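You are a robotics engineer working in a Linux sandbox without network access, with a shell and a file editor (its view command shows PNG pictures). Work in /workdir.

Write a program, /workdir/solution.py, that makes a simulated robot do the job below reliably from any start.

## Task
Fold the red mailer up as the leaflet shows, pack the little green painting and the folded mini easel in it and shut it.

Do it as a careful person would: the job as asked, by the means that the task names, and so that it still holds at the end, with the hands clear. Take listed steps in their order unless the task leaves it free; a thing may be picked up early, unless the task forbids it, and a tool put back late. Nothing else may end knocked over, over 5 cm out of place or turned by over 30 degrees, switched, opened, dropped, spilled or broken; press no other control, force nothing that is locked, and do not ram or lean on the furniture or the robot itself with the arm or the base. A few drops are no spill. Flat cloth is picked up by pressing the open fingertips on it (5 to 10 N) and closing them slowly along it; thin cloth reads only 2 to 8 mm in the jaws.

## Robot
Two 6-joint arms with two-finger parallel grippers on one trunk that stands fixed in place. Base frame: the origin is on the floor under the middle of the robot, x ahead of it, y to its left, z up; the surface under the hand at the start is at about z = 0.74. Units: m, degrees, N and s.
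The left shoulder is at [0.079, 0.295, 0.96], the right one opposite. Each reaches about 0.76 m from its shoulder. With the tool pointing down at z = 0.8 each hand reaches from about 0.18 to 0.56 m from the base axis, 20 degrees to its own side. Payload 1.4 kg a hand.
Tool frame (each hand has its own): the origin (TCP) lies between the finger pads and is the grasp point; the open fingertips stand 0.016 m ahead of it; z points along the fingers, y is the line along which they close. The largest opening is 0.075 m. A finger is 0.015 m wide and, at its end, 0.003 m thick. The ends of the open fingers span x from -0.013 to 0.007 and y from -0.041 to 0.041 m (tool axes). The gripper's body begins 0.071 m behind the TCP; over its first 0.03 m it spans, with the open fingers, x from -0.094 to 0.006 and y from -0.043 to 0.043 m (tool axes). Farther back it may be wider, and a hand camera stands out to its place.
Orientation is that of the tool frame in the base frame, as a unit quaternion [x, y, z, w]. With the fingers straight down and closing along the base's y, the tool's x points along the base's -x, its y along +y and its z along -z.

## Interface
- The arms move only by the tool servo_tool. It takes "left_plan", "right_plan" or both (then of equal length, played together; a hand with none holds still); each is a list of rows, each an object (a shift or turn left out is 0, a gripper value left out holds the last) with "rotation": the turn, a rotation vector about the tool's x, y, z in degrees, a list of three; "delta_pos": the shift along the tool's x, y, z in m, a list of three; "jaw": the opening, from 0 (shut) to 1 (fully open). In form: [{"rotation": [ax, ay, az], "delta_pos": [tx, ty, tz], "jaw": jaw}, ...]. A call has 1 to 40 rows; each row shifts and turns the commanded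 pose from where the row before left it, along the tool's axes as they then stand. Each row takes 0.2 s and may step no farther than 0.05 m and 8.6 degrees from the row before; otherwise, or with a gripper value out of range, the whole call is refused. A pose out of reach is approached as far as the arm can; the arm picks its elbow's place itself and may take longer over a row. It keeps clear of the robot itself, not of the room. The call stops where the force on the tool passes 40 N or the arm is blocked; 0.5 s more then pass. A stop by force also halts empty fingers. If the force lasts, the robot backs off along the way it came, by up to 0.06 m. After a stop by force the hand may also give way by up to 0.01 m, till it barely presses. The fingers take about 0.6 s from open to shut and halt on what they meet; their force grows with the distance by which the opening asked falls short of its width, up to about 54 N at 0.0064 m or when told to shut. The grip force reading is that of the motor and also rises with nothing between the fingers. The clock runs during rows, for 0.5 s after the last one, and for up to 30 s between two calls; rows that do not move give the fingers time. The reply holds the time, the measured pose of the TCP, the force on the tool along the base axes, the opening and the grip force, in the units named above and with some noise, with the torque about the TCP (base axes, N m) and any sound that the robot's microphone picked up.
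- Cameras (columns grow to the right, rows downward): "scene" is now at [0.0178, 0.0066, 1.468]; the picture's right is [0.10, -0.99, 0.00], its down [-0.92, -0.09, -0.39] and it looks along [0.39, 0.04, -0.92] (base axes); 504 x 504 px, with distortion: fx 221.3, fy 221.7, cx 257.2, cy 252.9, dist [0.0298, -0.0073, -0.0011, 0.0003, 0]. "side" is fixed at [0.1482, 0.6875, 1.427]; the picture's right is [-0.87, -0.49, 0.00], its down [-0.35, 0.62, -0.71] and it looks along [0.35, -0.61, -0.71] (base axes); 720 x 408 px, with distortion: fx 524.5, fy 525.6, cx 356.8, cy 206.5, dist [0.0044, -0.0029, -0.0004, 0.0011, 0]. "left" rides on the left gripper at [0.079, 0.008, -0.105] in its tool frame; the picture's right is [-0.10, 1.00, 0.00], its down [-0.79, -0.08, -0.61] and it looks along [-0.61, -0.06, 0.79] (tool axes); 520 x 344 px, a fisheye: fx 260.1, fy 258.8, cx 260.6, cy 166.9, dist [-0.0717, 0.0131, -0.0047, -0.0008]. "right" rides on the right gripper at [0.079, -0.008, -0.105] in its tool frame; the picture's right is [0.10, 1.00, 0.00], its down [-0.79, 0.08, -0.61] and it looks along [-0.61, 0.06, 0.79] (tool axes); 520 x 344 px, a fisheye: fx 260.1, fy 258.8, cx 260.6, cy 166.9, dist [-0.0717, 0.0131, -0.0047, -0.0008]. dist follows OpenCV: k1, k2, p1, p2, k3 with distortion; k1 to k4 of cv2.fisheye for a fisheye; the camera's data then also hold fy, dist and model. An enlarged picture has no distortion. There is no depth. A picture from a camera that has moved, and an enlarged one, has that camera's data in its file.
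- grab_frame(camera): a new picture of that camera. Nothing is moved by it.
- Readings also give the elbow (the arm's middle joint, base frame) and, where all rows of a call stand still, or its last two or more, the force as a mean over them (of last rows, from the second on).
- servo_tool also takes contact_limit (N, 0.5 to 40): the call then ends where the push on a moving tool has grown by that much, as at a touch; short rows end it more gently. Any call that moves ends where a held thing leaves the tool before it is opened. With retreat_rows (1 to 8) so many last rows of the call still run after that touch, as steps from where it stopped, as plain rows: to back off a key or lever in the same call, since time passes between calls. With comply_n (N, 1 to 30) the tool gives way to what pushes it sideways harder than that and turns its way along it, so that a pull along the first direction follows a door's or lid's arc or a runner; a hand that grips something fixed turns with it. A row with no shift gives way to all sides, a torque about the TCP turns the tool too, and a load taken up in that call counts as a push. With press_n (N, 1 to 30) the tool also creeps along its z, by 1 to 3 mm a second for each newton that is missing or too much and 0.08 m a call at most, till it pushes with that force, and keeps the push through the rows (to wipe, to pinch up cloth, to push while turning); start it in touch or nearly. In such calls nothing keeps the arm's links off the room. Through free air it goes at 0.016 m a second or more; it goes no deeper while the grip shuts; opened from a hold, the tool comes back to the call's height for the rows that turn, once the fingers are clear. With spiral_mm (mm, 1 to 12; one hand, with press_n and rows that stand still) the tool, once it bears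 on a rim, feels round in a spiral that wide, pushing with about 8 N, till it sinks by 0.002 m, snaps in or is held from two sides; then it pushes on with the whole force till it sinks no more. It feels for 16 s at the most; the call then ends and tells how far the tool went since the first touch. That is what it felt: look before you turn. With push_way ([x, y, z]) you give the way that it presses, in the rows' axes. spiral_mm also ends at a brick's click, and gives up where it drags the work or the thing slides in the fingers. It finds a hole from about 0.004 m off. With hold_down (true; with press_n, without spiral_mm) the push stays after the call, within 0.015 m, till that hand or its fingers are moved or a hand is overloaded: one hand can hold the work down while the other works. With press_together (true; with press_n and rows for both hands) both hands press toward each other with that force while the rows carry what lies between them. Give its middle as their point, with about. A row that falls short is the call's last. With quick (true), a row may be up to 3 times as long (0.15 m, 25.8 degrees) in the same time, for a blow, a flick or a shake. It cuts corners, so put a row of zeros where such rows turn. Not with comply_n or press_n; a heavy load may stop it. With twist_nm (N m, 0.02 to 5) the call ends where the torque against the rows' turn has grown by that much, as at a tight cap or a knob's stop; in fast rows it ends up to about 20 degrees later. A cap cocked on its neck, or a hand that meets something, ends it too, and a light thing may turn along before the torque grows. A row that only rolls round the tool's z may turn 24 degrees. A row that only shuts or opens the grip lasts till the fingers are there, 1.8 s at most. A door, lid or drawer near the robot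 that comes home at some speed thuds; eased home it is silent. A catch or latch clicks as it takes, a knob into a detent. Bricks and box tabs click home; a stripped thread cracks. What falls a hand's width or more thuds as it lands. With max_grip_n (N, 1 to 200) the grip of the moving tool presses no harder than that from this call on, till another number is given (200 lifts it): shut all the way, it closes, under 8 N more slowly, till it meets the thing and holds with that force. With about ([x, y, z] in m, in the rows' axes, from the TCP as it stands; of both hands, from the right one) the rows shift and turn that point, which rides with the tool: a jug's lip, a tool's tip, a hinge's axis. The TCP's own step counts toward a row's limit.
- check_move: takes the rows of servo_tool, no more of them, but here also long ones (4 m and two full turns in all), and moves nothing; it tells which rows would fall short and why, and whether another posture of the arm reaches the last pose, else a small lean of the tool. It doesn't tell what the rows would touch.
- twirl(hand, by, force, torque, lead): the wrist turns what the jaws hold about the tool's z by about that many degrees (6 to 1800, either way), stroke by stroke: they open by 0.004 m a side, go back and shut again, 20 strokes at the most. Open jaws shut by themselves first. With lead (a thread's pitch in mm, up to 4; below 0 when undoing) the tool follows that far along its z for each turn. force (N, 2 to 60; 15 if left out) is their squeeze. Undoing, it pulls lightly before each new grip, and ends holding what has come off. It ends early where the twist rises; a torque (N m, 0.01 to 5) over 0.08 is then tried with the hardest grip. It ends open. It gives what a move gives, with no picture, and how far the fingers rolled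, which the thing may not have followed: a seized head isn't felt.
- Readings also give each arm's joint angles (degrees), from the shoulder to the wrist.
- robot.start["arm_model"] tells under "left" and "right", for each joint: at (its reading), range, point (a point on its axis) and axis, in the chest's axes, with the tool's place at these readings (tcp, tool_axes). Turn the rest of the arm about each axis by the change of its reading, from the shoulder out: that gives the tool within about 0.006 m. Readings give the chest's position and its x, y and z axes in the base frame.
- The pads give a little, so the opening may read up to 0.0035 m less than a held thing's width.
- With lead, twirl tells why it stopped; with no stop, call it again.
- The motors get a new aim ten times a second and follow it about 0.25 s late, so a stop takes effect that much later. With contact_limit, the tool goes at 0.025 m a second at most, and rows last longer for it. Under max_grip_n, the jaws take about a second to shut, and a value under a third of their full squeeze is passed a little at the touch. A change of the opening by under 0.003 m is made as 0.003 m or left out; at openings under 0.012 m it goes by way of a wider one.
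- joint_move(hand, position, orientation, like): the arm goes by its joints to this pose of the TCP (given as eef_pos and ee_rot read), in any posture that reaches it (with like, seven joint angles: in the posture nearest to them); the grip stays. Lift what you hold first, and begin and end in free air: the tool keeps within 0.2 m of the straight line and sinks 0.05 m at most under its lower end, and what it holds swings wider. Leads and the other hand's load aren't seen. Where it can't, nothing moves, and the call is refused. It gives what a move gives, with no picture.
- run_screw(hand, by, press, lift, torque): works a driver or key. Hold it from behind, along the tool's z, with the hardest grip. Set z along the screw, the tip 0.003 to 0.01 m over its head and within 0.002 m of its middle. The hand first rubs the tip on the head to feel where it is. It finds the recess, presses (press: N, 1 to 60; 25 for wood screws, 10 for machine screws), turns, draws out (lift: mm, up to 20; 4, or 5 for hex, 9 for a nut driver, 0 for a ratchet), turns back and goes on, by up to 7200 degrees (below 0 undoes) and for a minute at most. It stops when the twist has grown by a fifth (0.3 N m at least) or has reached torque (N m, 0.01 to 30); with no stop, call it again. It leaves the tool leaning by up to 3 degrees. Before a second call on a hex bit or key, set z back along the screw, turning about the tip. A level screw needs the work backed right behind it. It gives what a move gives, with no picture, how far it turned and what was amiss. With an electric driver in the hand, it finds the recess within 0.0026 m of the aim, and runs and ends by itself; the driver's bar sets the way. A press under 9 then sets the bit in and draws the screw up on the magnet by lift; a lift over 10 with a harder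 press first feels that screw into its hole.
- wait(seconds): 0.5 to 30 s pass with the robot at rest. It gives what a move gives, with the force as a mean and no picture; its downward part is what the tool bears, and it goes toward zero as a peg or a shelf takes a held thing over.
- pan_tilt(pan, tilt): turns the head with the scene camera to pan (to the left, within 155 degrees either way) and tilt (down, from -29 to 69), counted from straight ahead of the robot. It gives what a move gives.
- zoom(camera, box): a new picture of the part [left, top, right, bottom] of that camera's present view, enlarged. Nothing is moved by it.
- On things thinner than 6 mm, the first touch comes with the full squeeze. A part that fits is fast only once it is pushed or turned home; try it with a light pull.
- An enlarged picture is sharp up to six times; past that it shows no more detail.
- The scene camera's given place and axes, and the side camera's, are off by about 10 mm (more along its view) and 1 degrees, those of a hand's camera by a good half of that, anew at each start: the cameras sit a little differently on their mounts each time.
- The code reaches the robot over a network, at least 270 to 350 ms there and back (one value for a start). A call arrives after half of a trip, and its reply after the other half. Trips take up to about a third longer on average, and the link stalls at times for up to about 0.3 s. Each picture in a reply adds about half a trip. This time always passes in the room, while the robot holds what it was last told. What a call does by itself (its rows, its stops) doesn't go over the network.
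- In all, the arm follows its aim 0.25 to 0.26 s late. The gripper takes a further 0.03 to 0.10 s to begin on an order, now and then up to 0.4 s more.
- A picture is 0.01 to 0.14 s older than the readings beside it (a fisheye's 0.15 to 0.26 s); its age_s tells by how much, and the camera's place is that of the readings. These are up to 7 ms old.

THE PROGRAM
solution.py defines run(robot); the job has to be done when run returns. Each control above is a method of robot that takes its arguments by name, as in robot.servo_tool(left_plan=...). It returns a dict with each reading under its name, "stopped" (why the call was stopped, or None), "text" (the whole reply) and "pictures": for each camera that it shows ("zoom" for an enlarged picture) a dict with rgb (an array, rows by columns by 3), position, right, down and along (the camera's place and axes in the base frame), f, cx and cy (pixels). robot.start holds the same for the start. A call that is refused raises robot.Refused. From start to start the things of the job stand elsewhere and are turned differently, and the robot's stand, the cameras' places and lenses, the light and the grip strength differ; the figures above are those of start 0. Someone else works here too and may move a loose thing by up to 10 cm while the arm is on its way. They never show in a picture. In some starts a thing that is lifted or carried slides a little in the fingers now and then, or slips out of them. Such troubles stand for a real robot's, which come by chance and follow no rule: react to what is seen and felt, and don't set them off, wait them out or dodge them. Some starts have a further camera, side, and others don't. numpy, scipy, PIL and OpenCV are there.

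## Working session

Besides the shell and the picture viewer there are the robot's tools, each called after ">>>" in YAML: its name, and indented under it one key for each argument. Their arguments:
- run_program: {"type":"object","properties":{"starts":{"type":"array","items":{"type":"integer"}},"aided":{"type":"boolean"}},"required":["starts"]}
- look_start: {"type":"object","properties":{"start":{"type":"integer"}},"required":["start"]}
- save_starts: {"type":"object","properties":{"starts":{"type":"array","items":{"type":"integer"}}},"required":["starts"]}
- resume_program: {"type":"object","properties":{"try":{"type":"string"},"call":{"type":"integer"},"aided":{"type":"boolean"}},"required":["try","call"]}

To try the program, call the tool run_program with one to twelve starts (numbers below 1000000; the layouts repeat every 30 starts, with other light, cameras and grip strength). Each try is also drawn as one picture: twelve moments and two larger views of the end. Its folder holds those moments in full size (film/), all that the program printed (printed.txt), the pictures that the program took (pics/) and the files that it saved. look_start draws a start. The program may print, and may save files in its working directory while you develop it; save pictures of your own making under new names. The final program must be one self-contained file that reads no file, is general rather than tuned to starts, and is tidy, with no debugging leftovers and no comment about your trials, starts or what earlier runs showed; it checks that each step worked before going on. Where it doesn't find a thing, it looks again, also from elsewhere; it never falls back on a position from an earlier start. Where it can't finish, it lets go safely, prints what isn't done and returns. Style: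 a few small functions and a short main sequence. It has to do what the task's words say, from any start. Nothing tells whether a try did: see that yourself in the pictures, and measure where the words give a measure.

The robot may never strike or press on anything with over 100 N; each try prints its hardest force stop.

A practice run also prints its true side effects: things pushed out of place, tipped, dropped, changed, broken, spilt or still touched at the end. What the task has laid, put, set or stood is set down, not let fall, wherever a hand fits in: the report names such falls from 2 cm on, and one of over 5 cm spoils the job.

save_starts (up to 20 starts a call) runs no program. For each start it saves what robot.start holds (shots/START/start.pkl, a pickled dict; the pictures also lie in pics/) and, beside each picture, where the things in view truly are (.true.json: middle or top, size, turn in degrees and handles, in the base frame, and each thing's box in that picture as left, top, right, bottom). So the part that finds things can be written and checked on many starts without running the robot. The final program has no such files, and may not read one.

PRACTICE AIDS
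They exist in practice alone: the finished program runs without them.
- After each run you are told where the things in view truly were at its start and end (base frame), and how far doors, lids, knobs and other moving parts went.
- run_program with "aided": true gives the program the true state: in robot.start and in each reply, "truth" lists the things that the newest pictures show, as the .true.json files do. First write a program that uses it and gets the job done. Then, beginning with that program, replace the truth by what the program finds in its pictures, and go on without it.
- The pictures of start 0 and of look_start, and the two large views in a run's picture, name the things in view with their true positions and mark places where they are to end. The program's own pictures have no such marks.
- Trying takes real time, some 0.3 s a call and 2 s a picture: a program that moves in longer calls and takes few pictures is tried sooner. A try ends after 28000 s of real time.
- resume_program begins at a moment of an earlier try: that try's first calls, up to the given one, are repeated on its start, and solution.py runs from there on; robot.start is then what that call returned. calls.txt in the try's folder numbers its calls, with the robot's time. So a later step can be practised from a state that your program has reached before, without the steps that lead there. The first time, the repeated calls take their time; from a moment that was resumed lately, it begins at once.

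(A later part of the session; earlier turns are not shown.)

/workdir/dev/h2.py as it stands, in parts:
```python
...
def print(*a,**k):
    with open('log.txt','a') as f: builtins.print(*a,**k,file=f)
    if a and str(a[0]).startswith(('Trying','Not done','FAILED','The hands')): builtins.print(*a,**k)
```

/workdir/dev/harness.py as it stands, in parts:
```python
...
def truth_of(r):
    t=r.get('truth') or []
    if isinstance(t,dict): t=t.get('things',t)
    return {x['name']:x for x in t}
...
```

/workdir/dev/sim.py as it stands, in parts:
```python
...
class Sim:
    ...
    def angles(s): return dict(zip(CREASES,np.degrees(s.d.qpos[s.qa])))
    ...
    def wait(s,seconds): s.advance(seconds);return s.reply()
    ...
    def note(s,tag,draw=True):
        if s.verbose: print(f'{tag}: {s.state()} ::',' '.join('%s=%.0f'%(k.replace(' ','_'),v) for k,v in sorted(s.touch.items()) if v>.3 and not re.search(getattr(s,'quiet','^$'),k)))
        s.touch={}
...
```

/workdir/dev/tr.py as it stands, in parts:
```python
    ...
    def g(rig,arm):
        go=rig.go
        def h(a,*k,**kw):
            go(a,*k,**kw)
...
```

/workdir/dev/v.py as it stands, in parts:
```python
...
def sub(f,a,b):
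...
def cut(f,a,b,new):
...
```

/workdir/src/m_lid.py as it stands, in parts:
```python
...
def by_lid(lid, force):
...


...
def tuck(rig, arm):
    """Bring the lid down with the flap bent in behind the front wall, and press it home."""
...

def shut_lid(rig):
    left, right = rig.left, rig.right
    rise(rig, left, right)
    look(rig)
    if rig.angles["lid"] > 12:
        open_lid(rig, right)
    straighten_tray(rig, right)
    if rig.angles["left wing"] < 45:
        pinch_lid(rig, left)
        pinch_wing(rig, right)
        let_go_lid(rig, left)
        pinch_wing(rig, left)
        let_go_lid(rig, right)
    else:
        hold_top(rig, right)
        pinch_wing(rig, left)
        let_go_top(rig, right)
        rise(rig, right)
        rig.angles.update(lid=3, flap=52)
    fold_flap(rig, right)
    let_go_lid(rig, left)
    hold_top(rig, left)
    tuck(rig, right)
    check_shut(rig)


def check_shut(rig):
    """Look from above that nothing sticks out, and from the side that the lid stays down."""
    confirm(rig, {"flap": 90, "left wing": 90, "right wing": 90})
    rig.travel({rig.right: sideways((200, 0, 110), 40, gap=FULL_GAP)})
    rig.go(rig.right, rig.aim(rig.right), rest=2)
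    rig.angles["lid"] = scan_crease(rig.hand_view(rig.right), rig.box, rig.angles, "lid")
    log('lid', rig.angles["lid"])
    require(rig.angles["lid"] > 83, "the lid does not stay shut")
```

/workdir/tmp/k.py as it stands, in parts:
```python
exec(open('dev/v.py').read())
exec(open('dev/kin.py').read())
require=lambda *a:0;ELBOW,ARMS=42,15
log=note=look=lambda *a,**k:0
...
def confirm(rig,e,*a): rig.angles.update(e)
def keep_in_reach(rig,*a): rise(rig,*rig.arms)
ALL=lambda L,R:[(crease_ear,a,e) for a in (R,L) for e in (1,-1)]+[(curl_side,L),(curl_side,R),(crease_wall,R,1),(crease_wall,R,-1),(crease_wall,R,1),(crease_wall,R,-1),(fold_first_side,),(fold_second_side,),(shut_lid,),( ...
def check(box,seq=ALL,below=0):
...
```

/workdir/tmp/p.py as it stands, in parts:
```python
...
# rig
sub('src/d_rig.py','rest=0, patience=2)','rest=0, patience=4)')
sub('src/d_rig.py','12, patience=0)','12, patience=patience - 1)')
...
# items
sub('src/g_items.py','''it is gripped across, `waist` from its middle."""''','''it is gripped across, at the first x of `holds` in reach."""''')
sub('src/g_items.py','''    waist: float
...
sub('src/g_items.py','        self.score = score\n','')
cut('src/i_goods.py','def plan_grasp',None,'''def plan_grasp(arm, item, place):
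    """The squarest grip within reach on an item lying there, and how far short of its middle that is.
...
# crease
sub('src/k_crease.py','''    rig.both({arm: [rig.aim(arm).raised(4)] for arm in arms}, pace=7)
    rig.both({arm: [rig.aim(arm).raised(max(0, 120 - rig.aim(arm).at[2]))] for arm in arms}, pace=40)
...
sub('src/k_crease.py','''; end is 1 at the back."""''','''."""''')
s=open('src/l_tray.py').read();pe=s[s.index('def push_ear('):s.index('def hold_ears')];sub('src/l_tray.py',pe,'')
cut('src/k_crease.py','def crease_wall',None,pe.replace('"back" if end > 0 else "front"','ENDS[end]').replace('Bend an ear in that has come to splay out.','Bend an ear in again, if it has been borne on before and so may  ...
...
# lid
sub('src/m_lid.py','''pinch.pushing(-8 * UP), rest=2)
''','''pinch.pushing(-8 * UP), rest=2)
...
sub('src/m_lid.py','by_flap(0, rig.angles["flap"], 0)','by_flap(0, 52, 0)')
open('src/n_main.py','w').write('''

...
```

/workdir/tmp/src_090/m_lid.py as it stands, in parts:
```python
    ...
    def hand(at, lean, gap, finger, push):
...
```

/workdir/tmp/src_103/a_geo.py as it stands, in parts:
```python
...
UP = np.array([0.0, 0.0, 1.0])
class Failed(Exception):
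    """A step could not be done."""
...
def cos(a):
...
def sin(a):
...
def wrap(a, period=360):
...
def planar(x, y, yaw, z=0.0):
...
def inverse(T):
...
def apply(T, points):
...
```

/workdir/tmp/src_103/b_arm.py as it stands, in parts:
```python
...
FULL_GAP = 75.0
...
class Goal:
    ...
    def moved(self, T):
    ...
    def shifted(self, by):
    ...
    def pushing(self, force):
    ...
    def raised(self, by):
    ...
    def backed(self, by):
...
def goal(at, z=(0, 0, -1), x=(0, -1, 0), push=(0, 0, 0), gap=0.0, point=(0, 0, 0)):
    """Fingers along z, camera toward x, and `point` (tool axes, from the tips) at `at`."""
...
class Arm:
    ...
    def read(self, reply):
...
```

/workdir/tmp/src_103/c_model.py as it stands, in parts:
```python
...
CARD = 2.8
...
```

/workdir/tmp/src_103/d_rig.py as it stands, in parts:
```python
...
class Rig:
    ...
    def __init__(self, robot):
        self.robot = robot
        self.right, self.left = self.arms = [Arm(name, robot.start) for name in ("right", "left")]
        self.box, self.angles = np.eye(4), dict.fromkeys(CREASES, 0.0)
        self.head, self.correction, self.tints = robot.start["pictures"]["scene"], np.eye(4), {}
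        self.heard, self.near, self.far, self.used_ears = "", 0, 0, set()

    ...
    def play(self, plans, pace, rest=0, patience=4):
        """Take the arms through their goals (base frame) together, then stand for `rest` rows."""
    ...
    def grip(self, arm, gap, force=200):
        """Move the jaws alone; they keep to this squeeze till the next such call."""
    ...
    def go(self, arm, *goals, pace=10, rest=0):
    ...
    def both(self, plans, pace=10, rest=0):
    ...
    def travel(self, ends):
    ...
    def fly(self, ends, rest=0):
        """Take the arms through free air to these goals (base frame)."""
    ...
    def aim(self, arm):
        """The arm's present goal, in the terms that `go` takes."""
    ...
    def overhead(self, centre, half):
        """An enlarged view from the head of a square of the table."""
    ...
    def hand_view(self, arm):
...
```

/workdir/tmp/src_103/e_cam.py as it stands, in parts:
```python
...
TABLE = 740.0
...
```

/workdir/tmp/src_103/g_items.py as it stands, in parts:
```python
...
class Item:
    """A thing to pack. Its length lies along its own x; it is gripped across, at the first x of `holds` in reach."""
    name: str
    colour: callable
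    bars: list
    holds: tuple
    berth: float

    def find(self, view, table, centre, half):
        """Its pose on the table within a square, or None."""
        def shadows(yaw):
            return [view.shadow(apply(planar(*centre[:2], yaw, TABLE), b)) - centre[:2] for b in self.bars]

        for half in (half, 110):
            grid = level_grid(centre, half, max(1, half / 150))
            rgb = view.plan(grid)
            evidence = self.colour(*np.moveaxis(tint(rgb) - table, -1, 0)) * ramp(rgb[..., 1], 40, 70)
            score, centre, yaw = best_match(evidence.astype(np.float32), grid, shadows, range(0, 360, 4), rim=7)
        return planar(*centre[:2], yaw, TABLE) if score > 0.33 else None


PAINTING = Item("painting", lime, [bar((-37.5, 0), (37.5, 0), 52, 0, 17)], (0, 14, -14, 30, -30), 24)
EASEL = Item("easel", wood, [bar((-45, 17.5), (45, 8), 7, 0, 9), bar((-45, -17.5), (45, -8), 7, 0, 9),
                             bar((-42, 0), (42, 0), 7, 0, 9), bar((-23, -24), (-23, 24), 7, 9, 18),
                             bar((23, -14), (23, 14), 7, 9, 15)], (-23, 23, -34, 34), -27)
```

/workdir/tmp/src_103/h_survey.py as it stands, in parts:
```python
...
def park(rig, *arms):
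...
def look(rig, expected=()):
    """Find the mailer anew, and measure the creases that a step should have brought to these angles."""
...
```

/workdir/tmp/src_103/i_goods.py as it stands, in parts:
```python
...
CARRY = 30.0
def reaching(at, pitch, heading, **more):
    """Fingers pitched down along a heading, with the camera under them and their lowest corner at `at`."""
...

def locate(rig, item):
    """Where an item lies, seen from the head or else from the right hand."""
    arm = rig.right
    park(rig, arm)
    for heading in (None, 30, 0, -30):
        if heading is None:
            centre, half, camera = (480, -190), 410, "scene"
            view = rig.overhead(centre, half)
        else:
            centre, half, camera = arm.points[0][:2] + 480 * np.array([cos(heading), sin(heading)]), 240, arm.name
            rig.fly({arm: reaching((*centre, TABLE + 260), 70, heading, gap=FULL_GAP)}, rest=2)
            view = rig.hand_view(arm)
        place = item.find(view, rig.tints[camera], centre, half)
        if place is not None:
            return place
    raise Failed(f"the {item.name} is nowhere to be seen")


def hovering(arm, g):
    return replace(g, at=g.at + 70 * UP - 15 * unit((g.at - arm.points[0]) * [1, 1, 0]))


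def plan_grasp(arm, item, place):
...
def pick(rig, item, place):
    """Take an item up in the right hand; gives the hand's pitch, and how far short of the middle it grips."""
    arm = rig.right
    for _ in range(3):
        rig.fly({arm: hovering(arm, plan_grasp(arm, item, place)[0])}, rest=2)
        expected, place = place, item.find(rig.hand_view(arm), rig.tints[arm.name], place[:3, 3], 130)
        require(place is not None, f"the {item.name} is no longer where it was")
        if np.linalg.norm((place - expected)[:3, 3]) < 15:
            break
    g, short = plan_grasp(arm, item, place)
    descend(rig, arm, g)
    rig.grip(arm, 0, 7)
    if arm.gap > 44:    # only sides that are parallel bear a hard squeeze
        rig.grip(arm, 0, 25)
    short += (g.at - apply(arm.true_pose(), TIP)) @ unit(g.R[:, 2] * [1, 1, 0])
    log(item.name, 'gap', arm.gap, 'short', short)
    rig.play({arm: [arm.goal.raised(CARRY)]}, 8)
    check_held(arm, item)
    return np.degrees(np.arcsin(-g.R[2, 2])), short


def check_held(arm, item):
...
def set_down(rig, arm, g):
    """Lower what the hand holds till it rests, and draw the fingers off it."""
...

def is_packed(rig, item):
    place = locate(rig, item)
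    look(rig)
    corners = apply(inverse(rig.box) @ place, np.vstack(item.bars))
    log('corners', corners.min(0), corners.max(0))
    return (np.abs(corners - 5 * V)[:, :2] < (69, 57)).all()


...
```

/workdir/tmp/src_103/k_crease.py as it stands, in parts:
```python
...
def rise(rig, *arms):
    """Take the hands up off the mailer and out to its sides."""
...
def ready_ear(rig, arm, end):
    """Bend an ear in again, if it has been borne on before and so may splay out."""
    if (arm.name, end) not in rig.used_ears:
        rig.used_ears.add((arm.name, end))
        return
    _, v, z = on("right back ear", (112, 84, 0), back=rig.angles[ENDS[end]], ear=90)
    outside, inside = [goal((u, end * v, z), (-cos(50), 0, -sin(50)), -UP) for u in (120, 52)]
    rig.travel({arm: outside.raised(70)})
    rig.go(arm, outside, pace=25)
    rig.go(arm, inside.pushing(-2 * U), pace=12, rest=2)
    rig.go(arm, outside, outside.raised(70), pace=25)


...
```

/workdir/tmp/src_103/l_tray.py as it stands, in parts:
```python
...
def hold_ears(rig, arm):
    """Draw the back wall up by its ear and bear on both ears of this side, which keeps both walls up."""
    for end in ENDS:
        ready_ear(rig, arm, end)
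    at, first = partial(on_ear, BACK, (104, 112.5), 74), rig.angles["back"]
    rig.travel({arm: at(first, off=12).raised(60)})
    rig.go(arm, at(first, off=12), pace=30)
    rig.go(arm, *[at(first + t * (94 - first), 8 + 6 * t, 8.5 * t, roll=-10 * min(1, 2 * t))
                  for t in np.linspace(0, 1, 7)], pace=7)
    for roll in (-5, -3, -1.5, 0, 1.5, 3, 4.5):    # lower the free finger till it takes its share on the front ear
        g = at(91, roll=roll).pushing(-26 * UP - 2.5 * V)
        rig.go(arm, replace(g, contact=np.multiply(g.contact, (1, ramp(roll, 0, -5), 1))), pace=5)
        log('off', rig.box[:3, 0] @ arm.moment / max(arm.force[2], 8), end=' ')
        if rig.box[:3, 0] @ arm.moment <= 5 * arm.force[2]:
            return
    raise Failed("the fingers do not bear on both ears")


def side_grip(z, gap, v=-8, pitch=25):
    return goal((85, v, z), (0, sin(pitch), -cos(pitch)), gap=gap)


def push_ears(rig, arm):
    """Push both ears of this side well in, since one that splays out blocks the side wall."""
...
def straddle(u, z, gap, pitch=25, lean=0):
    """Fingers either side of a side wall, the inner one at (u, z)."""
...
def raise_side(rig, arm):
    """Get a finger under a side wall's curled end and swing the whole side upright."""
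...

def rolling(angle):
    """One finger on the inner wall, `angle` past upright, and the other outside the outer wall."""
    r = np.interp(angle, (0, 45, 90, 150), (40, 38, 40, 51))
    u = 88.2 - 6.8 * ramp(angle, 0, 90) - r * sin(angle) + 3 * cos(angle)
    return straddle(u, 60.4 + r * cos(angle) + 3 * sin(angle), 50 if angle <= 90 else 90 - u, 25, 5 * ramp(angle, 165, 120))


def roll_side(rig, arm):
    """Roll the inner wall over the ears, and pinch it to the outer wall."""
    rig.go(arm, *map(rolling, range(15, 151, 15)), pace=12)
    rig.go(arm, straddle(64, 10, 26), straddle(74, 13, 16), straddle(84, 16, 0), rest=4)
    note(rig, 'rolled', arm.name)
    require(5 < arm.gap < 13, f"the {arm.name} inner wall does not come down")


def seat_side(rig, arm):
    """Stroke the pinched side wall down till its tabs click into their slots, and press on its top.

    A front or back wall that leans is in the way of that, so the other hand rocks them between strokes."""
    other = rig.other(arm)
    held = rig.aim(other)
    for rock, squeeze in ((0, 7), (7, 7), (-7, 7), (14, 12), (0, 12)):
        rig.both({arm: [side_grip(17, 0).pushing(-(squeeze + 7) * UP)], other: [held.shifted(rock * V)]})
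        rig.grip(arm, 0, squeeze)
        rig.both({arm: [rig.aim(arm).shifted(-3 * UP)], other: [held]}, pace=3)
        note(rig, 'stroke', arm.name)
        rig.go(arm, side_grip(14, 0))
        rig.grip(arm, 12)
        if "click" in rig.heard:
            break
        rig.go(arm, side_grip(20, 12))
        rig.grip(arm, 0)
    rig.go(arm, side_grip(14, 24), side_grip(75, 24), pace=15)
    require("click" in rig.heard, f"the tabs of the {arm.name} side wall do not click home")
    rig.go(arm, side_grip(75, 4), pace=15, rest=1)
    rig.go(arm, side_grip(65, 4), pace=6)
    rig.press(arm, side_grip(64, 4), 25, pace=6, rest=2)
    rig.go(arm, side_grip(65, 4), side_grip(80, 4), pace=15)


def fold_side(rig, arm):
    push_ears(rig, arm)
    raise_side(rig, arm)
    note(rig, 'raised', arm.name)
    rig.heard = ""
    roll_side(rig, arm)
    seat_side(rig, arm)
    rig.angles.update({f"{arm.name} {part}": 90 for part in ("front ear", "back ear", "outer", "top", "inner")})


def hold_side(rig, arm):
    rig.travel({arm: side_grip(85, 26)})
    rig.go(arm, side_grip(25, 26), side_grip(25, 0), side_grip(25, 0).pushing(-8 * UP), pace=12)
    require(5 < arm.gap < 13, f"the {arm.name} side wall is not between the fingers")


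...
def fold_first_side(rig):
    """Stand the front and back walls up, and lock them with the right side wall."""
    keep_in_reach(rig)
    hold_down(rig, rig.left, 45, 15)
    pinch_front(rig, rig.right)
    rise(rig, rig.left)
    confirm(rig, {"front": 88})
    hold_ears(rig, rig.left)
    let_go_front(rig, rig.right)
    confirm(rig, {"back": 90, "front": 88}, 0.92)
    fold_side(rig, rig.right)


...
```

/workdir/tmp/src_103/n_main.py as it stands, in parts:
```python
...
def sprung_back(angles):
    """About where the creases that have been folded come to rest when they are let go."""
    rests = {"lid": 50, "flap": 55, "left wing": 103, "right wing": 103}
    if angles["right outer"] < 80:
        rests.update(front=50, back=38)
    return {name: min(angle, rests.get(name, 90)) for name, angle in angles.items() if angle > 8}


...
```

```bash
cd /workdir && sed -n 10,15p dev/sim.py && python3 - <<'E'
exec(open('dev/v.py').read())
f='src/l_tray.py'
sub(f,"g = at(91, roll=roll).pushing(-26 * UP - 2.5 * V)","g = at(90, roll=roll).pushing(-26 * UP - 1.5 * V)")
sub(f,'''def side_grip(z''','''def ease_walls(rig, arm):
    """Shift the hand on the ears till the walls stand just short of upright, clear of the side wall's top."""
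    for _ in range(5):
        confirm(rig, {"back": 88, "front": 88}, 0.88)
        excess = rig.angles["back"] - 87.5
        if abs(excess) < 1.5:
            return
        rig.go(arm, rig.aim(arm).shifted(np.clip(excess, -4, 4) * V), pace=3)


def side_grip(z''')
sub(f,'''    confirm(rig, {"back": 90, "front": 88}, 0.92)
''','''    ease_walls(rig, rig.left)
''')
sub(f,'''def rolling(angle):''','''def raise_rolled_side(rig, arm):
    """Stand up a side that has been rolled before, and has sprung halfway back."""
    def at(u, pitch):
        return straddle(u - 54, 89, FULL_GAP, pitch, 45)

    rig.travel({arm: at(135, 0).backed(70)})
    rig.go(arm, at(135, 0), pace=20)
    rig.go(arm, at(91, 10).pushing(-2 * U), pace=8)


def rolling(angle):''')
cut(f,'def roll_side','def seat_side','''def roll_side(rig, arm):
    """Roll the inner wall over the ears, and pinch it to the outer wall."""
    if (arm.name, "side") in rig.worked:
        raise_rolled_side(rig, arm)
    else:
        push_ears(rig, arm)
        raise_side(rig, arm)
        note(rig, 'raised')
        rig.go(arm, *map(rolling, range(15, 91, 15)), pace=12)
    rig.go(arm, *map(rolling, range(105, 151, 15)), pace=12)
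    rig.go(arm, straddle(64, 10, 26), straddle(74, 13, 16), straddle(84, 16, 0), rest=4)
    note(rig, 'rolled')
    require(5 < arm.gap < 13, f"the {arm.name} inner wall does not come down")
    rig.worked.add((arm.name, "side"))


''')
cut(f,'def seat_side','        note(rig, \'stroke','''def seat_side(rig, arm):
    """Stroke the pinched side wall down till its tabs click into their slots, and press on its top.

    A front or back wall that leans in is in the way of that, so the other hand shifts them between strokes."""
    other = rig.other(arm)
    held = rig.aim(other)
    for shift, squeeze in ((0, 7), (0, 7), (2, 7), (2, 12), (-4, 7), (-4, 12)):
        rig.both({arm: [side_grip(17, 0).pushing(-(squeeze + 7) * UP)], other: [held.shifted(shift * V)]})
        rig.grip(arm, 0, squeeze)
        rig.go(arm, rig.aim(arm).shifted(-3 * UP), pace=3)
''')
sub(f,"note(rig, 'stroke', arm.name)","note(rig, 'stroke')")
cut(f,'def fold_side','def hold_side','''def fold_side(rig, arm):
    parts = [f"{arm.name} {part}" for part in ("outer", "top", "inner", "front ear", "back ear")]
    rig.heard = ""
    roll_side(rig, arm)
    rig.angles.update(zip(parts, (48, 36, 68)))    # where it springs back to unless its tabs hold
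    seat_side(rig, arm)
    rig.angles.update(dict.fromkeys(parts, 90))


''')
sub('src/d_rig.py','self.used_ears','self.worked');sub('src/k_crease.py','rig.used_ears','rig.worked')
f='src/i_goods.py'
cut(f,'def locate','def hovering','''def locate(rig, item):
    """Where an item lies: seen from the head, first around where it was left, or else from the right hand."""
    arm = rig.right

    def views():
        if item.name in rig.left_at:
            yield "scene", rig.overhead(rig.left_at[item.name], 230), rig.left_at[item.name], 160
        yield "scene", rig.overhead((480, -190), 410), (480, -190), 410
        for heading in (30, 0, -30):
            centre = arm.points[0][:2] + 480 * np.array([cos(heading), sin(heading)])
            rig.fly({arm: reaching((*centre, TABLE + 260), 70, heading, gap=FULL_GAP)}, rest=2)
            yield arm.name, rig.hand_view(arm), centre, 240

    park(rig, arm)
    for camera, view, *square in views():
        place = item.find(view, rig.tints[camera], *square)
        if place is not None:
            return place
    raise Failed(f"the {item.name} is nowhere to be seen")


''')
sub('src/d_rig.py','self.worked = "", 0, 0, set()','self.worked, self.left_at = "", 0, 0, set(), {}')
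sub(f,'''    check_held(arm, item)
    set_down(rig, arm, g)
''','''    check_held(arm, item)
    set_down(rig, arm, g)
    rig.left_at[item.name] = g.at
''')
cut(f,'def is_packed',None,'''def corners_in_tray(rig, item):
    place = locate(rig, item)
    look(rig)
    corners = apply(inverse(rig.box) @ place, np.vstack(item.bars))[:, :2]
    log('corners', corners.min(0), corners.max(0))
    return corners


def nudge_painting(rig, arm):
    """Push the painting on to the right, farther than the gripping fingers had room for."""
    corners = corners_in_tray(rig, PAINTING)
    edge, v = corners[:, 0].mean() - 26, corners[:, 1].mean() - 4
    if -45 < edge < 3 and abs(v) < 25:
        path = ((edge - 12, v - 10, 80), (edge - 12, v, 7), (2, v, 7), (-8, v, 12), (-8, v - 18, 90))
        rig.travel({arm: reaching(path[0], 53, 90)})
        rig.go(arm, *[reaching(at, 53, 90) for at in path[1:]], pace=12)


def pack(rig, item):
    """Lay an item in the tray, where neither the lid's wings nor its flap will come down on it."""
    arm, place = rig.right, locate(rig, item)
    pitch, short = pick(rig, item, place)

    def at(u, v, z):
        return reaching((u, min(v - short, v + 22), z), pitch, 90).moved(rig.box)

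    if apply(inverse(rig.box), place[:3, 3])[0] > 150:    # stay low as long as can be, in case it slips
        look(rig)
        rig.fly({arm: at(160, -10, CARRY)})
        check_held(arm, item)
        rig.play({arm: [at(135, -10, 80), at(item.berth[0], -10, 77)]}, 25)
    else:
        rig.play({arm: [arm.goal.raised(80 - CARRY)]}, 15)
        rig.fly({arm: at(item.berth[0], -10, 77)})
    rig.left_at[item.name] = rig.box[:3, 3]
    check_held(arm, item)
    set_down(rig, arm, at(*item.berth, CARD))
    if item is PAINTING:
        nudge_painting(rig, arm)
    require((np.abs(corners_in_tray(rig, item) - (0, 8)) < (63, 56)).all(), f"the {item.name} does not lie in the mailer")
''')
f='src/g_items.py'
sub(f,'berth: float','berth: tuple');sub(f,'-30), 24)','-30), (24, -3))');sub(f,'34), -27)','34), (-30, 3))')
f='src/m_lid.py'
sub(f,'> 83, "the lid does not stay','> 87, "the lid does not stay')
sub(f,'''    tuck(rig, right)
    check_shut(rig)
''','''    tuck(rig, right)
''')
sub(f,'''def shut_lid(rig):
    left, right = rig.left, rig.right
    rise(rig, left, right)
    look(rig)
''','''def press_lid(rig, arm):
    rig.travel({arm: by_lid(70, 0).raised(40)})
    rig.go(arm, by_lid(70, 0), by_lid(90, 20), pace=6)
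    rise(rig, arm)


def fold_lid(rig):
    """Fold the wings and the tuck flap in, and bring the lid down."""
    left, right = rig.left, rig.right
''')
open(f,'a').write('''

def shut_lid(rig):
    rise(rig, *rig.arms)
    look(rig)
    if rig.angles["lid"] > 70:
        press_lid(rig, rig.right)
    else:
        fold_lid(rig)
    check_shut(rig)
''')
E
python3 tmp/k.py "[(380,10,-91),(412,10,-91)]"
```

```text
def finger_parts():
    sec=lambda z,t,x0:[(x,y,z) for x in (x0,6) for y in (0,t)]
    L=[(16,.8,-4.5),(15,1.8,-6),(-14,6.5,-35),(-33,14,-54),(-46,21,-76),(-52,22,-94),(-68,22,-94)]
    return [np.array(sum((sec(*L[i]) for i in ii),[]),float) for ii in ((0,1,2),(2,3),(3,4),(4,5,6))]
class Sim:
    class Refused(Exception): pass
(380, 10, -91) 
(412, 10, -91) 
```

```bash
cd /workdir && python3 - <<'E'
exec(open('dev/v.py').read())
sub('src/n_main.py',"return {name: min(angle, rests.get(name, 90)) for name, angle in angles.items() if angle > 8}","return {name: min(angles[name], rest) for name, rest in rests.items() if angles[name] > 8}")
sub('tmp/k.py',"(fold_first_side,),(fold_second_side,),","(fold_first_side,),(fold_first_side,),(fold_second_side,),(fold_second_side,),(fold_lid,),(fold_lid,),")
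E
python3 tmp/k.py "[(380,10,-91),(412,10,-91)]"
cat > dev/it.py <<'E'
_cit=corners_in_tray
def corners_in_tray(rig,item):
    c=_cit(rig,item);T=truth_of(rig.robot.wait(seconds=.5));m=T.get('red mailer')
    for n,t in T.items():
        if m and ('painting' in n or 'easel' in n) and 'centre' in t:
            B=planar(*np.array(m['centre'][:2])*1000,m['yaw'],740);p=apply(inverse(B),np.array(t['centre'])*1000)
            if np.abs(p).max()<120: print('     true',n,p,'yaw %.0f'%wrap(t['yaw']-m['yaw'],90),'tilt',t.get('tilt'))
    return c
E
cat > tmp/t.py <<'E'
_seat=seat_side
def seat_side(rig,arm):
    if not getattr(rig,'forced',0):
        for i in range(2 if arm is rig.right else 1):
            try: os.mkdir('/workdir/tmp/force_%s%d'%(arm.name,i))
            except OSError: continue
            rig.forced=1;rig.grip(arm,12);rig.go(arm, side_grip(14, 24), side_grip(75, 24), pace=15);raise Failed('forced '+arm.name)
    _seat(rig,arm)
E
rm -rf tmp/force_*; ./mk2 dev/h2.py dev/it.py tmp/t.py; cp -r src tmp/src_104
```

```text
(380, 10, -91) 
(412, 10, -91) 
```

>>> run_program:
  starts: [65,69,70,81,86,61,64,71,77,79,83,74]
  aided: true

```text
start 65: the program ran to its end; ended at 1954 s after 894 calls; force stops 3, the hardest at 57 N; side effects: none; picture: runs/104_start65/film.png
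truly, at the start (base frame, m): red mailer middle [0.384, 0.215, 0.741], turned -75.0 degrees; little green painting middle [0.294, -0.011, 0.748], turned -44.0 degrees; red mailer inside top [0.388, 0.216, 0.743], turned -75.0 degrees; folded mini easel middle [0.467, -0.094, 0.749], turned -11.0 degrees; red mailer left front ear middle [0.274, 0.299, 0.741], turned to -0.0 degrees (shut 90.0, open 0.0); red mailer front wall middle [0.302, 0.192, 0.741], turned to 0.0 degrees (shut 90.0, open 0.0); red mailer left outer wall middle [0.353, 0.329, 0.741], turned to -0.0 degrees (shut 90.0, open 0.0); red mailer left wall top middle [0.344, 0.361, 0.741], turned to 0.0 degrees (shut 90.0, open 0.0); poured clock face middle [0.565, -0.585, 0.788], turned -90.0 degrees; red mailer left inner wall middle [0.336, 0.392, 0.741], turned to 0.0 degrees (shut 90.0, open 0.0); round rest middle [0.565, -0.585, 0.762], turned -90.0 degrees; red mailer left back ear middle [0.437, 0.344, 0.741], turned to 0.0 degrees (shut 90.0, open 0.0); catch beaker middle [0.285, 0.465, 0.775], turned -90.0 degrees; red mailer back wall middle [0.468, 0.238, 0.741], turned to -0.0 degrees (shut 90.0, open 0.0); red mailer right front ear middle [0.332, 0.087, 0.741], turned to -0.0 degrees (shut 90.0, open 0.0); red mailer right outer wall middle [0.416, 0.101, 0.741], turned to -0.0 degrees (shut 90.0, open 0.0)
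truly, at the end (base frame, m): red mailer middle [0.41, 0.002, 0.741], turned -80.0 degrees; little green painting middle [0.413, -0.479, 0.748], turned -118.0 degrees; red mailer inside top [0.414, 0.003, 0.743], turned -80.0 degrees; folded mini easel middle [0.408, -0.391, 0.749], turned -104.0 degrees; catch beaker middle [0.285, 0.465, 0.775], turned -90.0 degrees; thumb nut middle [0.381, 0.465, 0.757], turned -90.0 degrees; thumb nut middle [0.433, 0.465, 0.757], turned -90.0 degrees; spacer tube middle [0.479, 0.465, 0.787], turned -90.0 degrees; peg board middle [0.455, 0.465, 0.753], turned -90.0 degrees; spacer tube middle [0.529, 0.465, 0.787], turned -90.0 degrees; drain hopper middle [0.285, 0.69, 0.765], turned -90.0 degrees; red mailer left inner wall middle [0.379, 0.182, 0.748], turned to 7.8 degrees (shut 90.0, open 0.0); red mailer left wall top middle [0.385, 0.151, 0.742], turned to 3.1 degrees (shut 90.0, open 0.0); poured clock face middle [0.565, -0.585, 0.788], turned -90.0 degrees; red mailer right wall top middle [0.432, -0.12, 0.792], turned to 30.9 degrees (shut 90.0, open 0.0); red mailer left front ear middle [0.339, 0.086, 0.778], turned to 67.0 degrees (shut 90.0, open 0.0)
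truly, parts that move: red mailer left front ear turns from 90 (shut) to 0 (open) degrees: -0 at the start, -0 to 172 on the way, 67 at the end; red mailer front wall turns from 90 (shut) to 0 (open) degrees: 0 at the start, 0 to 90.3 on the way, 52 at the end; red mailer left outer wall turns from 90 (shut) to 0 (open) degrees: -0 at the start, -2.1 to 3 on the way, 0.3 at the end; red mailer left wall top turns from 90 (shut) to 0 (open) degrees: 0 at the start, -0.7 to 18.1 on the way, 3.1 at the end; red mailer left inner wall turns from 90 (shut) to 0 (open) degrees: 0 at the start, -0.1 to 28.8 on the way, 7.8 at the end; red mailer left back ear turns from 90 (shut) to 0 (open) degrees: 0 at the start, -0.1 to 172 on the way, 84.1 at the end; red mailer back wall turns from 90 (shut) to 0 (open) degrees: -0 at the start, -0.1 to 92.4 on the way, 48.9 at the end; red mailer right front ear turns from 90 (shut) to 0 (open) degrees: -0 at the start, -0 to 172 on the way, 88.9 at the end
Trying again: the easel is not in the hand.
Trying again: the mailer's front panel is not folded.
Trying again: the tabs of the right side wall do not click home.
Trying again: the tabs of the right side wall do not click home.
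Trying again: stopped in row 11 (right hand): the force on the tool passed its limit at 52 N (the readings are from after the stop); the commanded pose is now the measured one.
Trying again: stopped in row 11 (right hand): the force on the tool passed its limit at 57 N (the readings are from after the stop); the commanded pose is now the measured one.
Not done: folding the mailer, packing the painting and the easel, shutting the lid, because the tabs of the right side wall do not click home.

start 69: the program ran to its end; ended at 1278 s after 587 calls; force stops 6, the hardest at 57 N; side effects: mailer right side is still touched; mailer right inner is still touched; mailer left front ear is still touched; mailer left back ear is still touched; picture: runs/104_start69/film.png
truly, at the start (base frame, m): red mailer middle [0.374, 0.127, 0.741], turned -101.0 degrees; little green painting middle [0.402, -0.157, 0.748], turned 43.0 degrees; red mailer inside top [0.378, 0.126, 0.743], turned -101.0 degrees; folded mini easel middle [0.514, -0.09, 0.749], turned 87.0 degrees; red mailer front wall middle [0.29, 0.144, 0.741], turned to 0.0 degrees (shut 90.0, open 0.0); red mailer left outer wall middle [0.397, 0.243, 0.741], turned to -0.0 degrees (shut 90.0, open 0.0); red mailer left front ear middle [0.312, 0.252, 0.741], turned to -0.0 degrees (shut 90.0, open 0.0); red mailer back wall middle [0.458, 0.11, 0.741], turned to -0.0 degrees (shut 90.0, open 0.0); red mailer left wall top middle [0.403, 0.275, 0.741], turned to 0.0 degrees (shut 90.0, open 0.0); red mailer left back ear middle [0.478, 0.218, 0.741], turned to 0.0 degrees (shut 90.0, open 0.0); red mailer left inner wall middle [0.41, 0.307, 0.741], turned to 0.0 degrees (shut 90.0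, open 0.0); red mailer right outer wall middle [0.35, 0.011, 0.741], turned to -0.0 degrees (shut 90.0, open 0.0); red mailer right front ear middle [0.269, 0.036, 0.741], turned to -0.0 degrees (shut 90.0, open 0.0); red mailer right back ear middle [0.435, 0.003, 0.741], turned to 0.0 degrees (shut 90.0, open 0.0); red mailer right wall top middle [0.344, -0.021, 0.741], turned to 0.0 degrees (shut 90.0, open 0.0); red mailer lid middle [0.541, 0.094, 0.741], turned to -0.0 degrees (shut 90.0, open 0.0)
truly, at the end (base frame, m): red mailer middle [0.38, 0.023, 0.742], turned -83.0 degrees; little green painting middle [0.389, -0.482, 0.748], turned 63.0 degrees; red mailer inside top [0.384, 0.023, 0.743], turned -83.0 degrees; folded mini easel middle [0.391, -0.386, 0.749], turned 76.0 degrees; red mailer right front ear middle [0.35, -0.066, 0.776], turned to 89.4 degrees (shut 90.0, open 0.0); red mailer right inner wall middle [0.388, -0.048, 0.78], turned to 114.9 degrees (shut 90.0, open 0.0); red mailer right wall top middle [0.39, -0.063, 0.803], turned to 38.7 degrees (shut 90.0, open 0.0); red mailer right outer wall middle [0.39, -0.065, 0.771], turned to 89.8 degrees (shut 90.0, open 0.0); red mailer left outer wall middle [0.365, 0.14, 0.742], turned to 0.8 degrees (shut 90.0, open 0.0); red mailer left front ear middle [0.294, 0.122, 0.766], turned to -21.1 degrees (shut 90.0, open 0.0); red mailer left back ear middle [0.416, 0.134, 0.772], turned to 33.4 degrees (shut 90.0, open 0.0); red mailer left wall top middle [0.362, 0.173, 0.743], turned to 1.2 degrees (shut 90.0, open 0.0); red mailer right back ear middle [0.428, -0.057, 0.775], turned to 90.0 degrees (shut 90.0, open 0.0); red mailer front wall middle [0.315, 0.015, 0.77], turned to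 73.8 degrees (shut 90.0, open 0.0); red mailer left inner wall middle [0.358, 0.204, 0.749], turned to 9.1 degrees (shut 90.0, open 0.0); red mailer back wall middle [0.442, 0.03, 0.771], turned to 77.1 degrees (shut 90.0, open 0.0)
truly, parts that move: red mailer front wall turns from 90 (shut) to 0 (open) degrees: 0 at the start, 0 to 87.5 on the way, 73.8 at the end; red mailer left outer wall turns from 90 (shut) to 0 (open) degrees: -0 at the start, -1.7 to 2.4 on the way, 0.8 at the end; red mailer left front ear turns from 90 (shut) to 0 (open) degrees: -0 at the start, -23 to 172 on the way, -21.1 at the end; red mailer back wall turns from 90 (shut) to 0 (open) degrees: -0 at the start, -0.1 to 92.4 on the way, 77.1 at the end; red mailer left wall top turns from 90 (shut) to 0 (open) degrees: 0 at the start, -2.5 to 15.7 on the way, 1.2 at the end; red mailer left back ear turns from 90 (shut) to 0 (open) degrees: 0 at the start, 0 to 172 on the way, 33.4 at the end; red mailer left inner wall turns from 90 (shut) to 0 (open) degrees: 0 at the start, 0 to 30.8 on the way, 9.1 at the end; red mailer right outer wall turns from 90 (shut) to 0 (open) degrees: -0 at the start, -0 to 91.2 on the way, 89.8 at the end
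Trying again: the easel is not in the hand.
Trying again: the mailer's front panel is not folded.
Trying again: the tabs of the right side wall do not click home.
Trying again: the mailer's front panel is not folded.
Trying again: stopped in row 11 (right hand): the force on the tool passed its limit at 55 N (the readings are from after the stop); the commanded pose is now the measured one.
Trying again: the right inner wall does not come down.
Not done: folding the mailer, packing the painting and the easel, shutting the lid, because stopped in row 4 (right hand): the force on the tool passed its limit at 57 N (the readings are from after the stop); the commanded pose is now the measured one.
The hands could not be taken away, because stopped in row 3 (right hand): the force on the tool passed its limit at 54 N (the readings are from after the stop); the commanded pose is now the measured one.

start 70: the program ran to its end; ended at 1396 s after 585 calls; force stops 0; side effects: none; picture: runs/104_start70/film.png
truly, at the start (base frame, m): red mailer middle [0.473, 0.159, 0.741], turned -95.0 degrees; little green painting middle [0.449, -0.148, 0.748], turned 38.0 degrees; red mailer inside top [0.477, 0.159, 0.743], turned -95.0 degrees; folded mini easel middle [0.646, -0.089, 0.749], turned -153.0 degrees; red mailer front wall middle [0.387, 0.166, 0.741], turned to -0.0 degrees (shut 90.0, open 0.0); red mailer left front ear middle [0.397, 0.275, 0.741], turned to -0.0 degrees (shut 90.0, open 0.0); red mailer right front ear middle [0.38, 0.056, 0.741], turned to -0.0 degrees (shut 90.0, open 0.0); red mailer right inner wall middle [0.458, -0.023, 0.741], turned to 0.0 degrees (shut 90.0, open 0.0); red mailer left outer wall middle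 [0.482, 0.277, 0.741], turned to -0.0 degrees (shut 90.0, open 0.0); red mailer right wall top middle [0.461, 0.009, 0.741], turned to 0.0 degrees (shut 90.0, open 0.0); red mailer right outer wall middle [0.463, 0.042, 0.741], turned to -0.0 degrees (shut 90.0, open 0.0); red mailer left wall top middle [0.485, 0.31, 0.741], turned to 0.0 degrees (shut 90.0, open 0.0); red mailer back wall middle [0.559, 0.152, 0.741], turned to -0.0 degrees (shut 90.0, open 0.0); red mailer left inner wall middle [0.487, 0.342, 0.741], turned to 0.0 degrees (shut 90.0, open 0.0); red mailer left back ear middle [0.566, 0.262, 0.741], turned to 0.0 degrees (shut 90.0, open 0.0); red mailer right back ear middle [0.548, 0.043, 0.741], turned to 0.0 degrees (shut 90.0, open 0.0)
truly, at the end (base frame, m): red mailer middle [0.41, -0.068, 0.778], turned -74.0 degrees; little green painting middle [0.453, -0.481, 0.748], turned 61.0 degrees; red mailer inside top [0.414, -0.067, 0.776], turned -74.0 degrees; folded mini easel middle [0.467, -0.415, 0.749], turned -153.0 degrees; catch beaker middle [0.485, 0.465, 0.775], turned -90.0 degrees; red mailer right front ear middle [0.416, -0.163, 0.842], turned to 71.4 degrees (shut 90.0, open 0.0); red mailer right wall top middle [0.473, -0.19, 0.81], turned to 33.4 degrees (shut 90.0, open 0.0); red mailer right outer wall middle [0.452, -0.171, 0.792], turned to 41.1 degrees (shut 90.0, open 0.0); red mailer right inner wall middle [0.482, -0.167, 0.828], turned to 59.3 degrees (shut 90.0, open 0.0); red mailer left inner wall middle [0.364, 0.108, 0.783], turned to 8.6 degrees (shut 90.0, open 0.0); thumb nut middle [0.581, 0.465, 0.757], turned -90.0 degrees; red mailer front wall middle [0.368, -0.081, 0.843], turned to 49.8 degrees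 (shut 90.0, open 0.0); drain hopper middle [0.485, 0.69, 0.765], turned -90.0 degrees; red mailer left wall top middle [0.369, 0.077, 0.779], turned to 1.6 degrees (shut 90.0, open 0.0); thumb nut middle [0.633, 0.465, 0.757], turned -90.0 degrees; red mailer left front ear middle [0.354, 0.024, 0.842], turned to 39.4 degrees (shut 90.0, open 0.0)
truly, parts that move: red mailer front wall turns from 90 (shut) to 0 (open) degrees: -0 at the start, -0 to 87.9 on the way, 49.8 at the end; red mailer left front ear turns from 90 (shut) to 0 (open) degrees: -0 at the start, -0 to 172 on the way, 39.4 at the end; red mailer right front ear turns from 90 (shut) to 0 (open) degrees: -0 at the start, -0 to 172 on the way, 71.4 at the end; red mailer right inner wall turns from 90 (shut) to 0 (open) degrees: 0 at the start, 0 to 124.1 on the way, 59.3 at the end; red mailer left outer wall turns from 90 (shut) to 0 (open) degrees: -0 at the start, -1.5 to 3.1 on the way, 1.1 at the end; red mailer right wall top turns from 90 (shut) to 0 (open) degrees: 0 at the start, 0 to 85.4 on the way, 33.4 at the end; red mailer right outer wall turns from 90 (shut) to 0 (open) degrees: -0 at the start, -0 to 90.5 on the way, 41.1 at the end; red mailer left wall top turns from 90 (shut) to 0 (open) degrees: 0 at the start, -1.9 to 16.4 on the way, 1.6 at the end
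Trying again: forced right.
Trying again: the tabs of the right side wall do not click home.
Trying again: the mailer cannot be made out.
Not done: folding the mailer, packing the painting and the easel, shutting the lid, because the mailer cannot be made out.

start 81: the program ran to its end; ended at 1712 s after 698 calls; force stops 1, the hardest at 48 N; side effects: none; picture: runs/104_start81/film.png
truly, at the start (base frame, m): red mailer middle [0.445, 0.24, 0.741], turned -67.0 degrees; little green painting middle [0.68, -0.009, 0.748], turned -74.0 degrees; red mailer inside top [0.449, 0.242, 0.743], turned -67.0 degrees; folded mini easel middle [0.381, -0.058, 0.749], turned 41.0 degrees; red mailer left front ear middle [0.324, 0.307, 0.741], turned to -0.0 degrees (shut 90.0, open 0.0); red mailer left outer wall middle [0.398, 0.348, 0.741], turned to -0.0 degrees (shut 90.0, open 0.0); red mailer front wall middle [0.366, 0.206, 0.741], turned to 0.0 degrees (shut 90.0, open 0.0); red mailer left wall top middle [0.385, 0.378, 0.741], turned to 0.0 degrees (shut 90.0, open 0.0); red mailer left inner wall middle [0.372, 0.408, 0.741], turned to 0.0 degrees (shut 90.0, open 0.0); red mailer left back ear middle [0.479, 0.374, 0.741], turned to 0.0 degrees (shut 90.0, open 0.0); catch beaker middle [0.385, 0.515, 0.775], turned -90.0 degrees; red mailer back wall middle [0.524, 0.274, 0.741], turned to -0.0 degrees (shut 90.0, open 0.0); red mailer right front ear middle [0.411, 0.106, 0.741], turned to -0.0 degrees (shut 90.0, open 0.0); red mailer right outer wall middle [0.492, 0.132, 0.741], turned to -0.0 degrees (shut 90.0, open 0.0); thumb nut middle [0.481, 0.515, 0.757], turned -90.0 degrees; red mailer left lid wing middle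 [0.563, 0.399, 0.741], turned to 0.0 degrees (shut 90.0, open 0.0)
truly, at the end (base frame, m): red mailer middle [0.423, 0.023, 0.741], turned -81.0 degrees; little green painting middle [0.448, -0.493, 0.748], turned -115.0 degrees; red mailer inside top [0.427, 0.024, 0.743], turned -81.0 degrees; folded mini easel middle [0.447, -0.386, 0.749], turned 77.0 degrees; catch beaker middle [0.385, 0.515, 0.775], turned -90.0 degrees; thumb nut middle [0.481, 0.515, 0.757], turned -90.0 degrees; red mailer left inner wall middle [0.395, 0.203, 0.749], turned to 9.2 degrees (shut 90.0, open 0.0); thumb nut middle [0.533, 0.515, 0.757], turned -90.0 degrees; red mailer left wall top middle [0.4, 0.172, 0.742], turned to 4.1 degrees (shut 90.0, open 0.0); spacer tube middle [0.579, 0.515, 0.787], turned -90.0 degrees; peg board middle [0.555, 0.515, 0.753], turned -90.0 degrees; red mailer left front ear middle [0.353, 0.107, 0.778], turned to 71.3 degrees (shut 90.0, open 0.0); red mailer left outer wall middle [0.405, 0.14, 0.742], turned to 0.1 degrees (shut 90.0, open 0.0); drain hopper middle [0.385, 0.74, 0.765], turned -90.0 degrees; red mailer right inner wall middle [0.443, -0.112, 0.796], turned to 82.5 degrees (shut 90.0, open 0.0); red mailer right wall top middle [0.445, -0.12, 0.767], turned to 6.5 degrees (shut 90.0, open 0.0)
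truly, parts that move: red mailer left front ear turns from 90 (shut) to 0 (open) degrees: -0 at the start, -0 to 172 on the way, 71.3 at the end; red mailer left outer wall turns from 90 (shut) to 0 (open) degrees: -0 at the start, -0 to 1.1 on the way, 0.1 at the end; red mailer front wall turns from 90 (shut) to 0 (open) degrees: 0 at the start, 0 to 87.5 on the way, 50.3 at the end; red mailer left wall top turns from 90 (shut) to 0 (open) degrees: 0 at the start, -0.2 to 18.4 on the way, 4.1 at the end; red mailer left inner wall turns from 90 (shut) to 0 (open) degrees: 0 at the start, 0 to 28.3 on the way, 9.2 at the end; red mailer left back ear turns from 90 (shut) to 0 (open) degrees: 0 at the start, 0 to 172 on the way, 85.8 at the end; red mailer back wall turns from 90 (shut) to 0 (open) degrees: -0 at the start, -0 to 92.6 on the way, 47.3 at the end; red mailer right front ear turns from 90 (shut) to 0 (open) degrees: -0 at the start, -0 to 172 on the way, 90 at the end
Trying again: stopped in row 3 (right hand): the force on the tool passed its limit at 48 N (the readings are from after the stop); the commanded pose is now the measured one.
Trying again: the right inner wall does not come down.
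Trying again: the mailer's front panel is not folded.
Trying again: the mailer does not slide to where both hands can fold it.
Not done: folding the mailer, packing the painting and the easel, shutting the lid, because the mailer does not slide to where both hands can fold it.

start 86: the program ran to its end; ended at 1437 s after 640 calls; force stops 2, the hardest at 51 N; side effects: none; picture: runs/104_start86/film.png
truly, at the start (base frame, m): red mailer middle [0.479, -0.042, 0.741], turned 28.0 degrees; little green painting middle [0.405, -0.289, 0.748], turned -106.0 degrees; red mailer inside top [0.477, -0.038, 0.743], turned 28.0 degrees; folded mini easel middle [0.592, -0.23, 0.749], turned 96.0 degrees; red mailer left lid wing middle [0.311, 0.062, 0.741], turned to 0.0 degrees (shut 90.0, open 0.0); red mailer left inner wall middle [0.318, -0.129, 0.741], turned to 0.0 degrees (shut 90.0, open 0.0); red mailer left back ear middle [0.342, -0.02, 0.741], turned to 0.0 degrees (shut 90.0, open 0.0); red mailer left front ear middle [0.423, -0.168, 0.741], turned to -0.0 degrees (shut 90.0, open 0.0); red mailer left wall top middle [0.346, -0.114, 0.741], turned to 0.0 degrees (shut 90.0, open 0.0); red mailer left outer wall middle [0.375, -0.098, 0.741], turned to -0.0 degrees (shut 90.0, open 0.0); red mailer lid middle [0.398, 0.108, 0.741], turned to -0.0 degrees (shut 90.0, open 0.0); red mailer tuck flap middle [0.359, 0.179, 0.741], turned to -0.0 degrees (shut 90.0, open 0.0); red mailer back wall middle [0.438, 0.034, 0.741], turned to -0.0 degrees (shut 90.0, open 0.0); red mailer front wall middle [0.52, -0.117, 0.741], turned to 0.0 degrees (shut 90.0, open 0.0); red mailer right lid wing middle [0.484, 0.156, 0.741],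 turned to 0.0 degrees (shut 90.0, open 0.0); catch beaker middle [0.335, 0.315, 0.775], turned -90.0 degrees
truly, at the end (base frame, m): red mailer middle [0.42, 0.007, 0.741], turned -88.0 degrees; little green painting middle [0.418, -0.481, 0.748], turned -119.0 degrees; red mailer inside top [0.424, 0.007, 0.743], turned -88.0 degrees; folded mini easel middle [0.416, -0.384, 0.749], turned 75.0 degrees; catch beaker middle [0.335, 0.315, 0.775], turned -90.0 degrees; drain hopper middle [0.335, 0.54, 0.765], turned -90.0 degrees; thumb nut middle [0.431, 0.315, 0.757], turned -90.0 degrees; thumb nut middle [0.483, 0.315, 0.757], turned -90.0 degrees; spacer tube middle [0.529, 0.315, 0.787], turned -90.0 degrees; peg board middle [0.505, 0.315, 0.753], turned -90.0 degrees; red mailer left inner wall middle [0.413, 0.189, 0.747], turned to 8.4 degrees (shut 90.0, open 0.0); spacer tube middle [0.579, 0.315, 0.787], turned -90.0 degrees; red mailer left wall top middle [0.414, 0.157, 0.742], turned to 1.2 degrees (shut 90.0, open 0.0); red mailer left front ear middle [0.381, 0.104, 0.77], turned to 57.2 degrees (shut 90.0, open 0.0); red mailer left outer wall middle [0.415, 0.125, 0.742], turned to 0.0 degrees (shut 90.0, open 0.0); red mailer left lid wing middle [0.497, 0.108, 0.852], turned to -0.0 degrees (shut 90.0, open 0.0)
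truly, parts that move: red mailer left lid wing turns from 90 (shut) to 0 (open) degrees: 0 at the start, -0.1 to 0.2 on the way, -0 at the end; red mailer left inner wall turns from 90 (shut) to 0 (open) degrees: 0 at the start, 0 to 31.1 on the way, 8.4 at the end; red mailer left back ear turns from 90 (shut) to 0 (open) degrees: 0 at the start, 0 to 172 on the way, 70.8 at the end; red mailer left front ear turns from 90 (shut) to 0 (open) degrees: -0 at the start, -0 to 172 on the way, 57.2 at the end; red mailer left wall top turns from 90 (shut) to 0 (open) degrees: 0 at the start, -2.1 to 16.4 on the way, 1.2 at the end; red mailer left outer wall turns from 90 (shut) to 0 (open) degrees: -0 at the start, -1.5 to 2.1 on the way, 0 at the end; red mailer lid turns from 90 (shut) to 0 (open) degrees: -0 at the start, -41.1 to 0.4 on the way, -19.5 at the end; red mailer tuck flap turns from 90 (shut) to 0 (open) degrees: -0 at the start, -0.8 to 0.3 on the way, -0.4 at the end
Trying again: the tabs of the right side wall do not click home.
Trying again: the front wall is not between the fingers.
Trying again: the mailer does not slide to where both hands can fold it.
Trying again: stopped in row 4 (right hand): the force on the tool passed its limit at 51 N (the readings are from after the stop); the commanded pose is now the measured one.
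Not done: folding the mailer, packing the painting and the easel, shutting the lid, because the front wall is not between the fingers.

start 61: the program ran to its end; ended at 1414 s after 656 calls; force stops 3, the hardest at 54 N; side effects: none; picture: runs/104_start61/film.png
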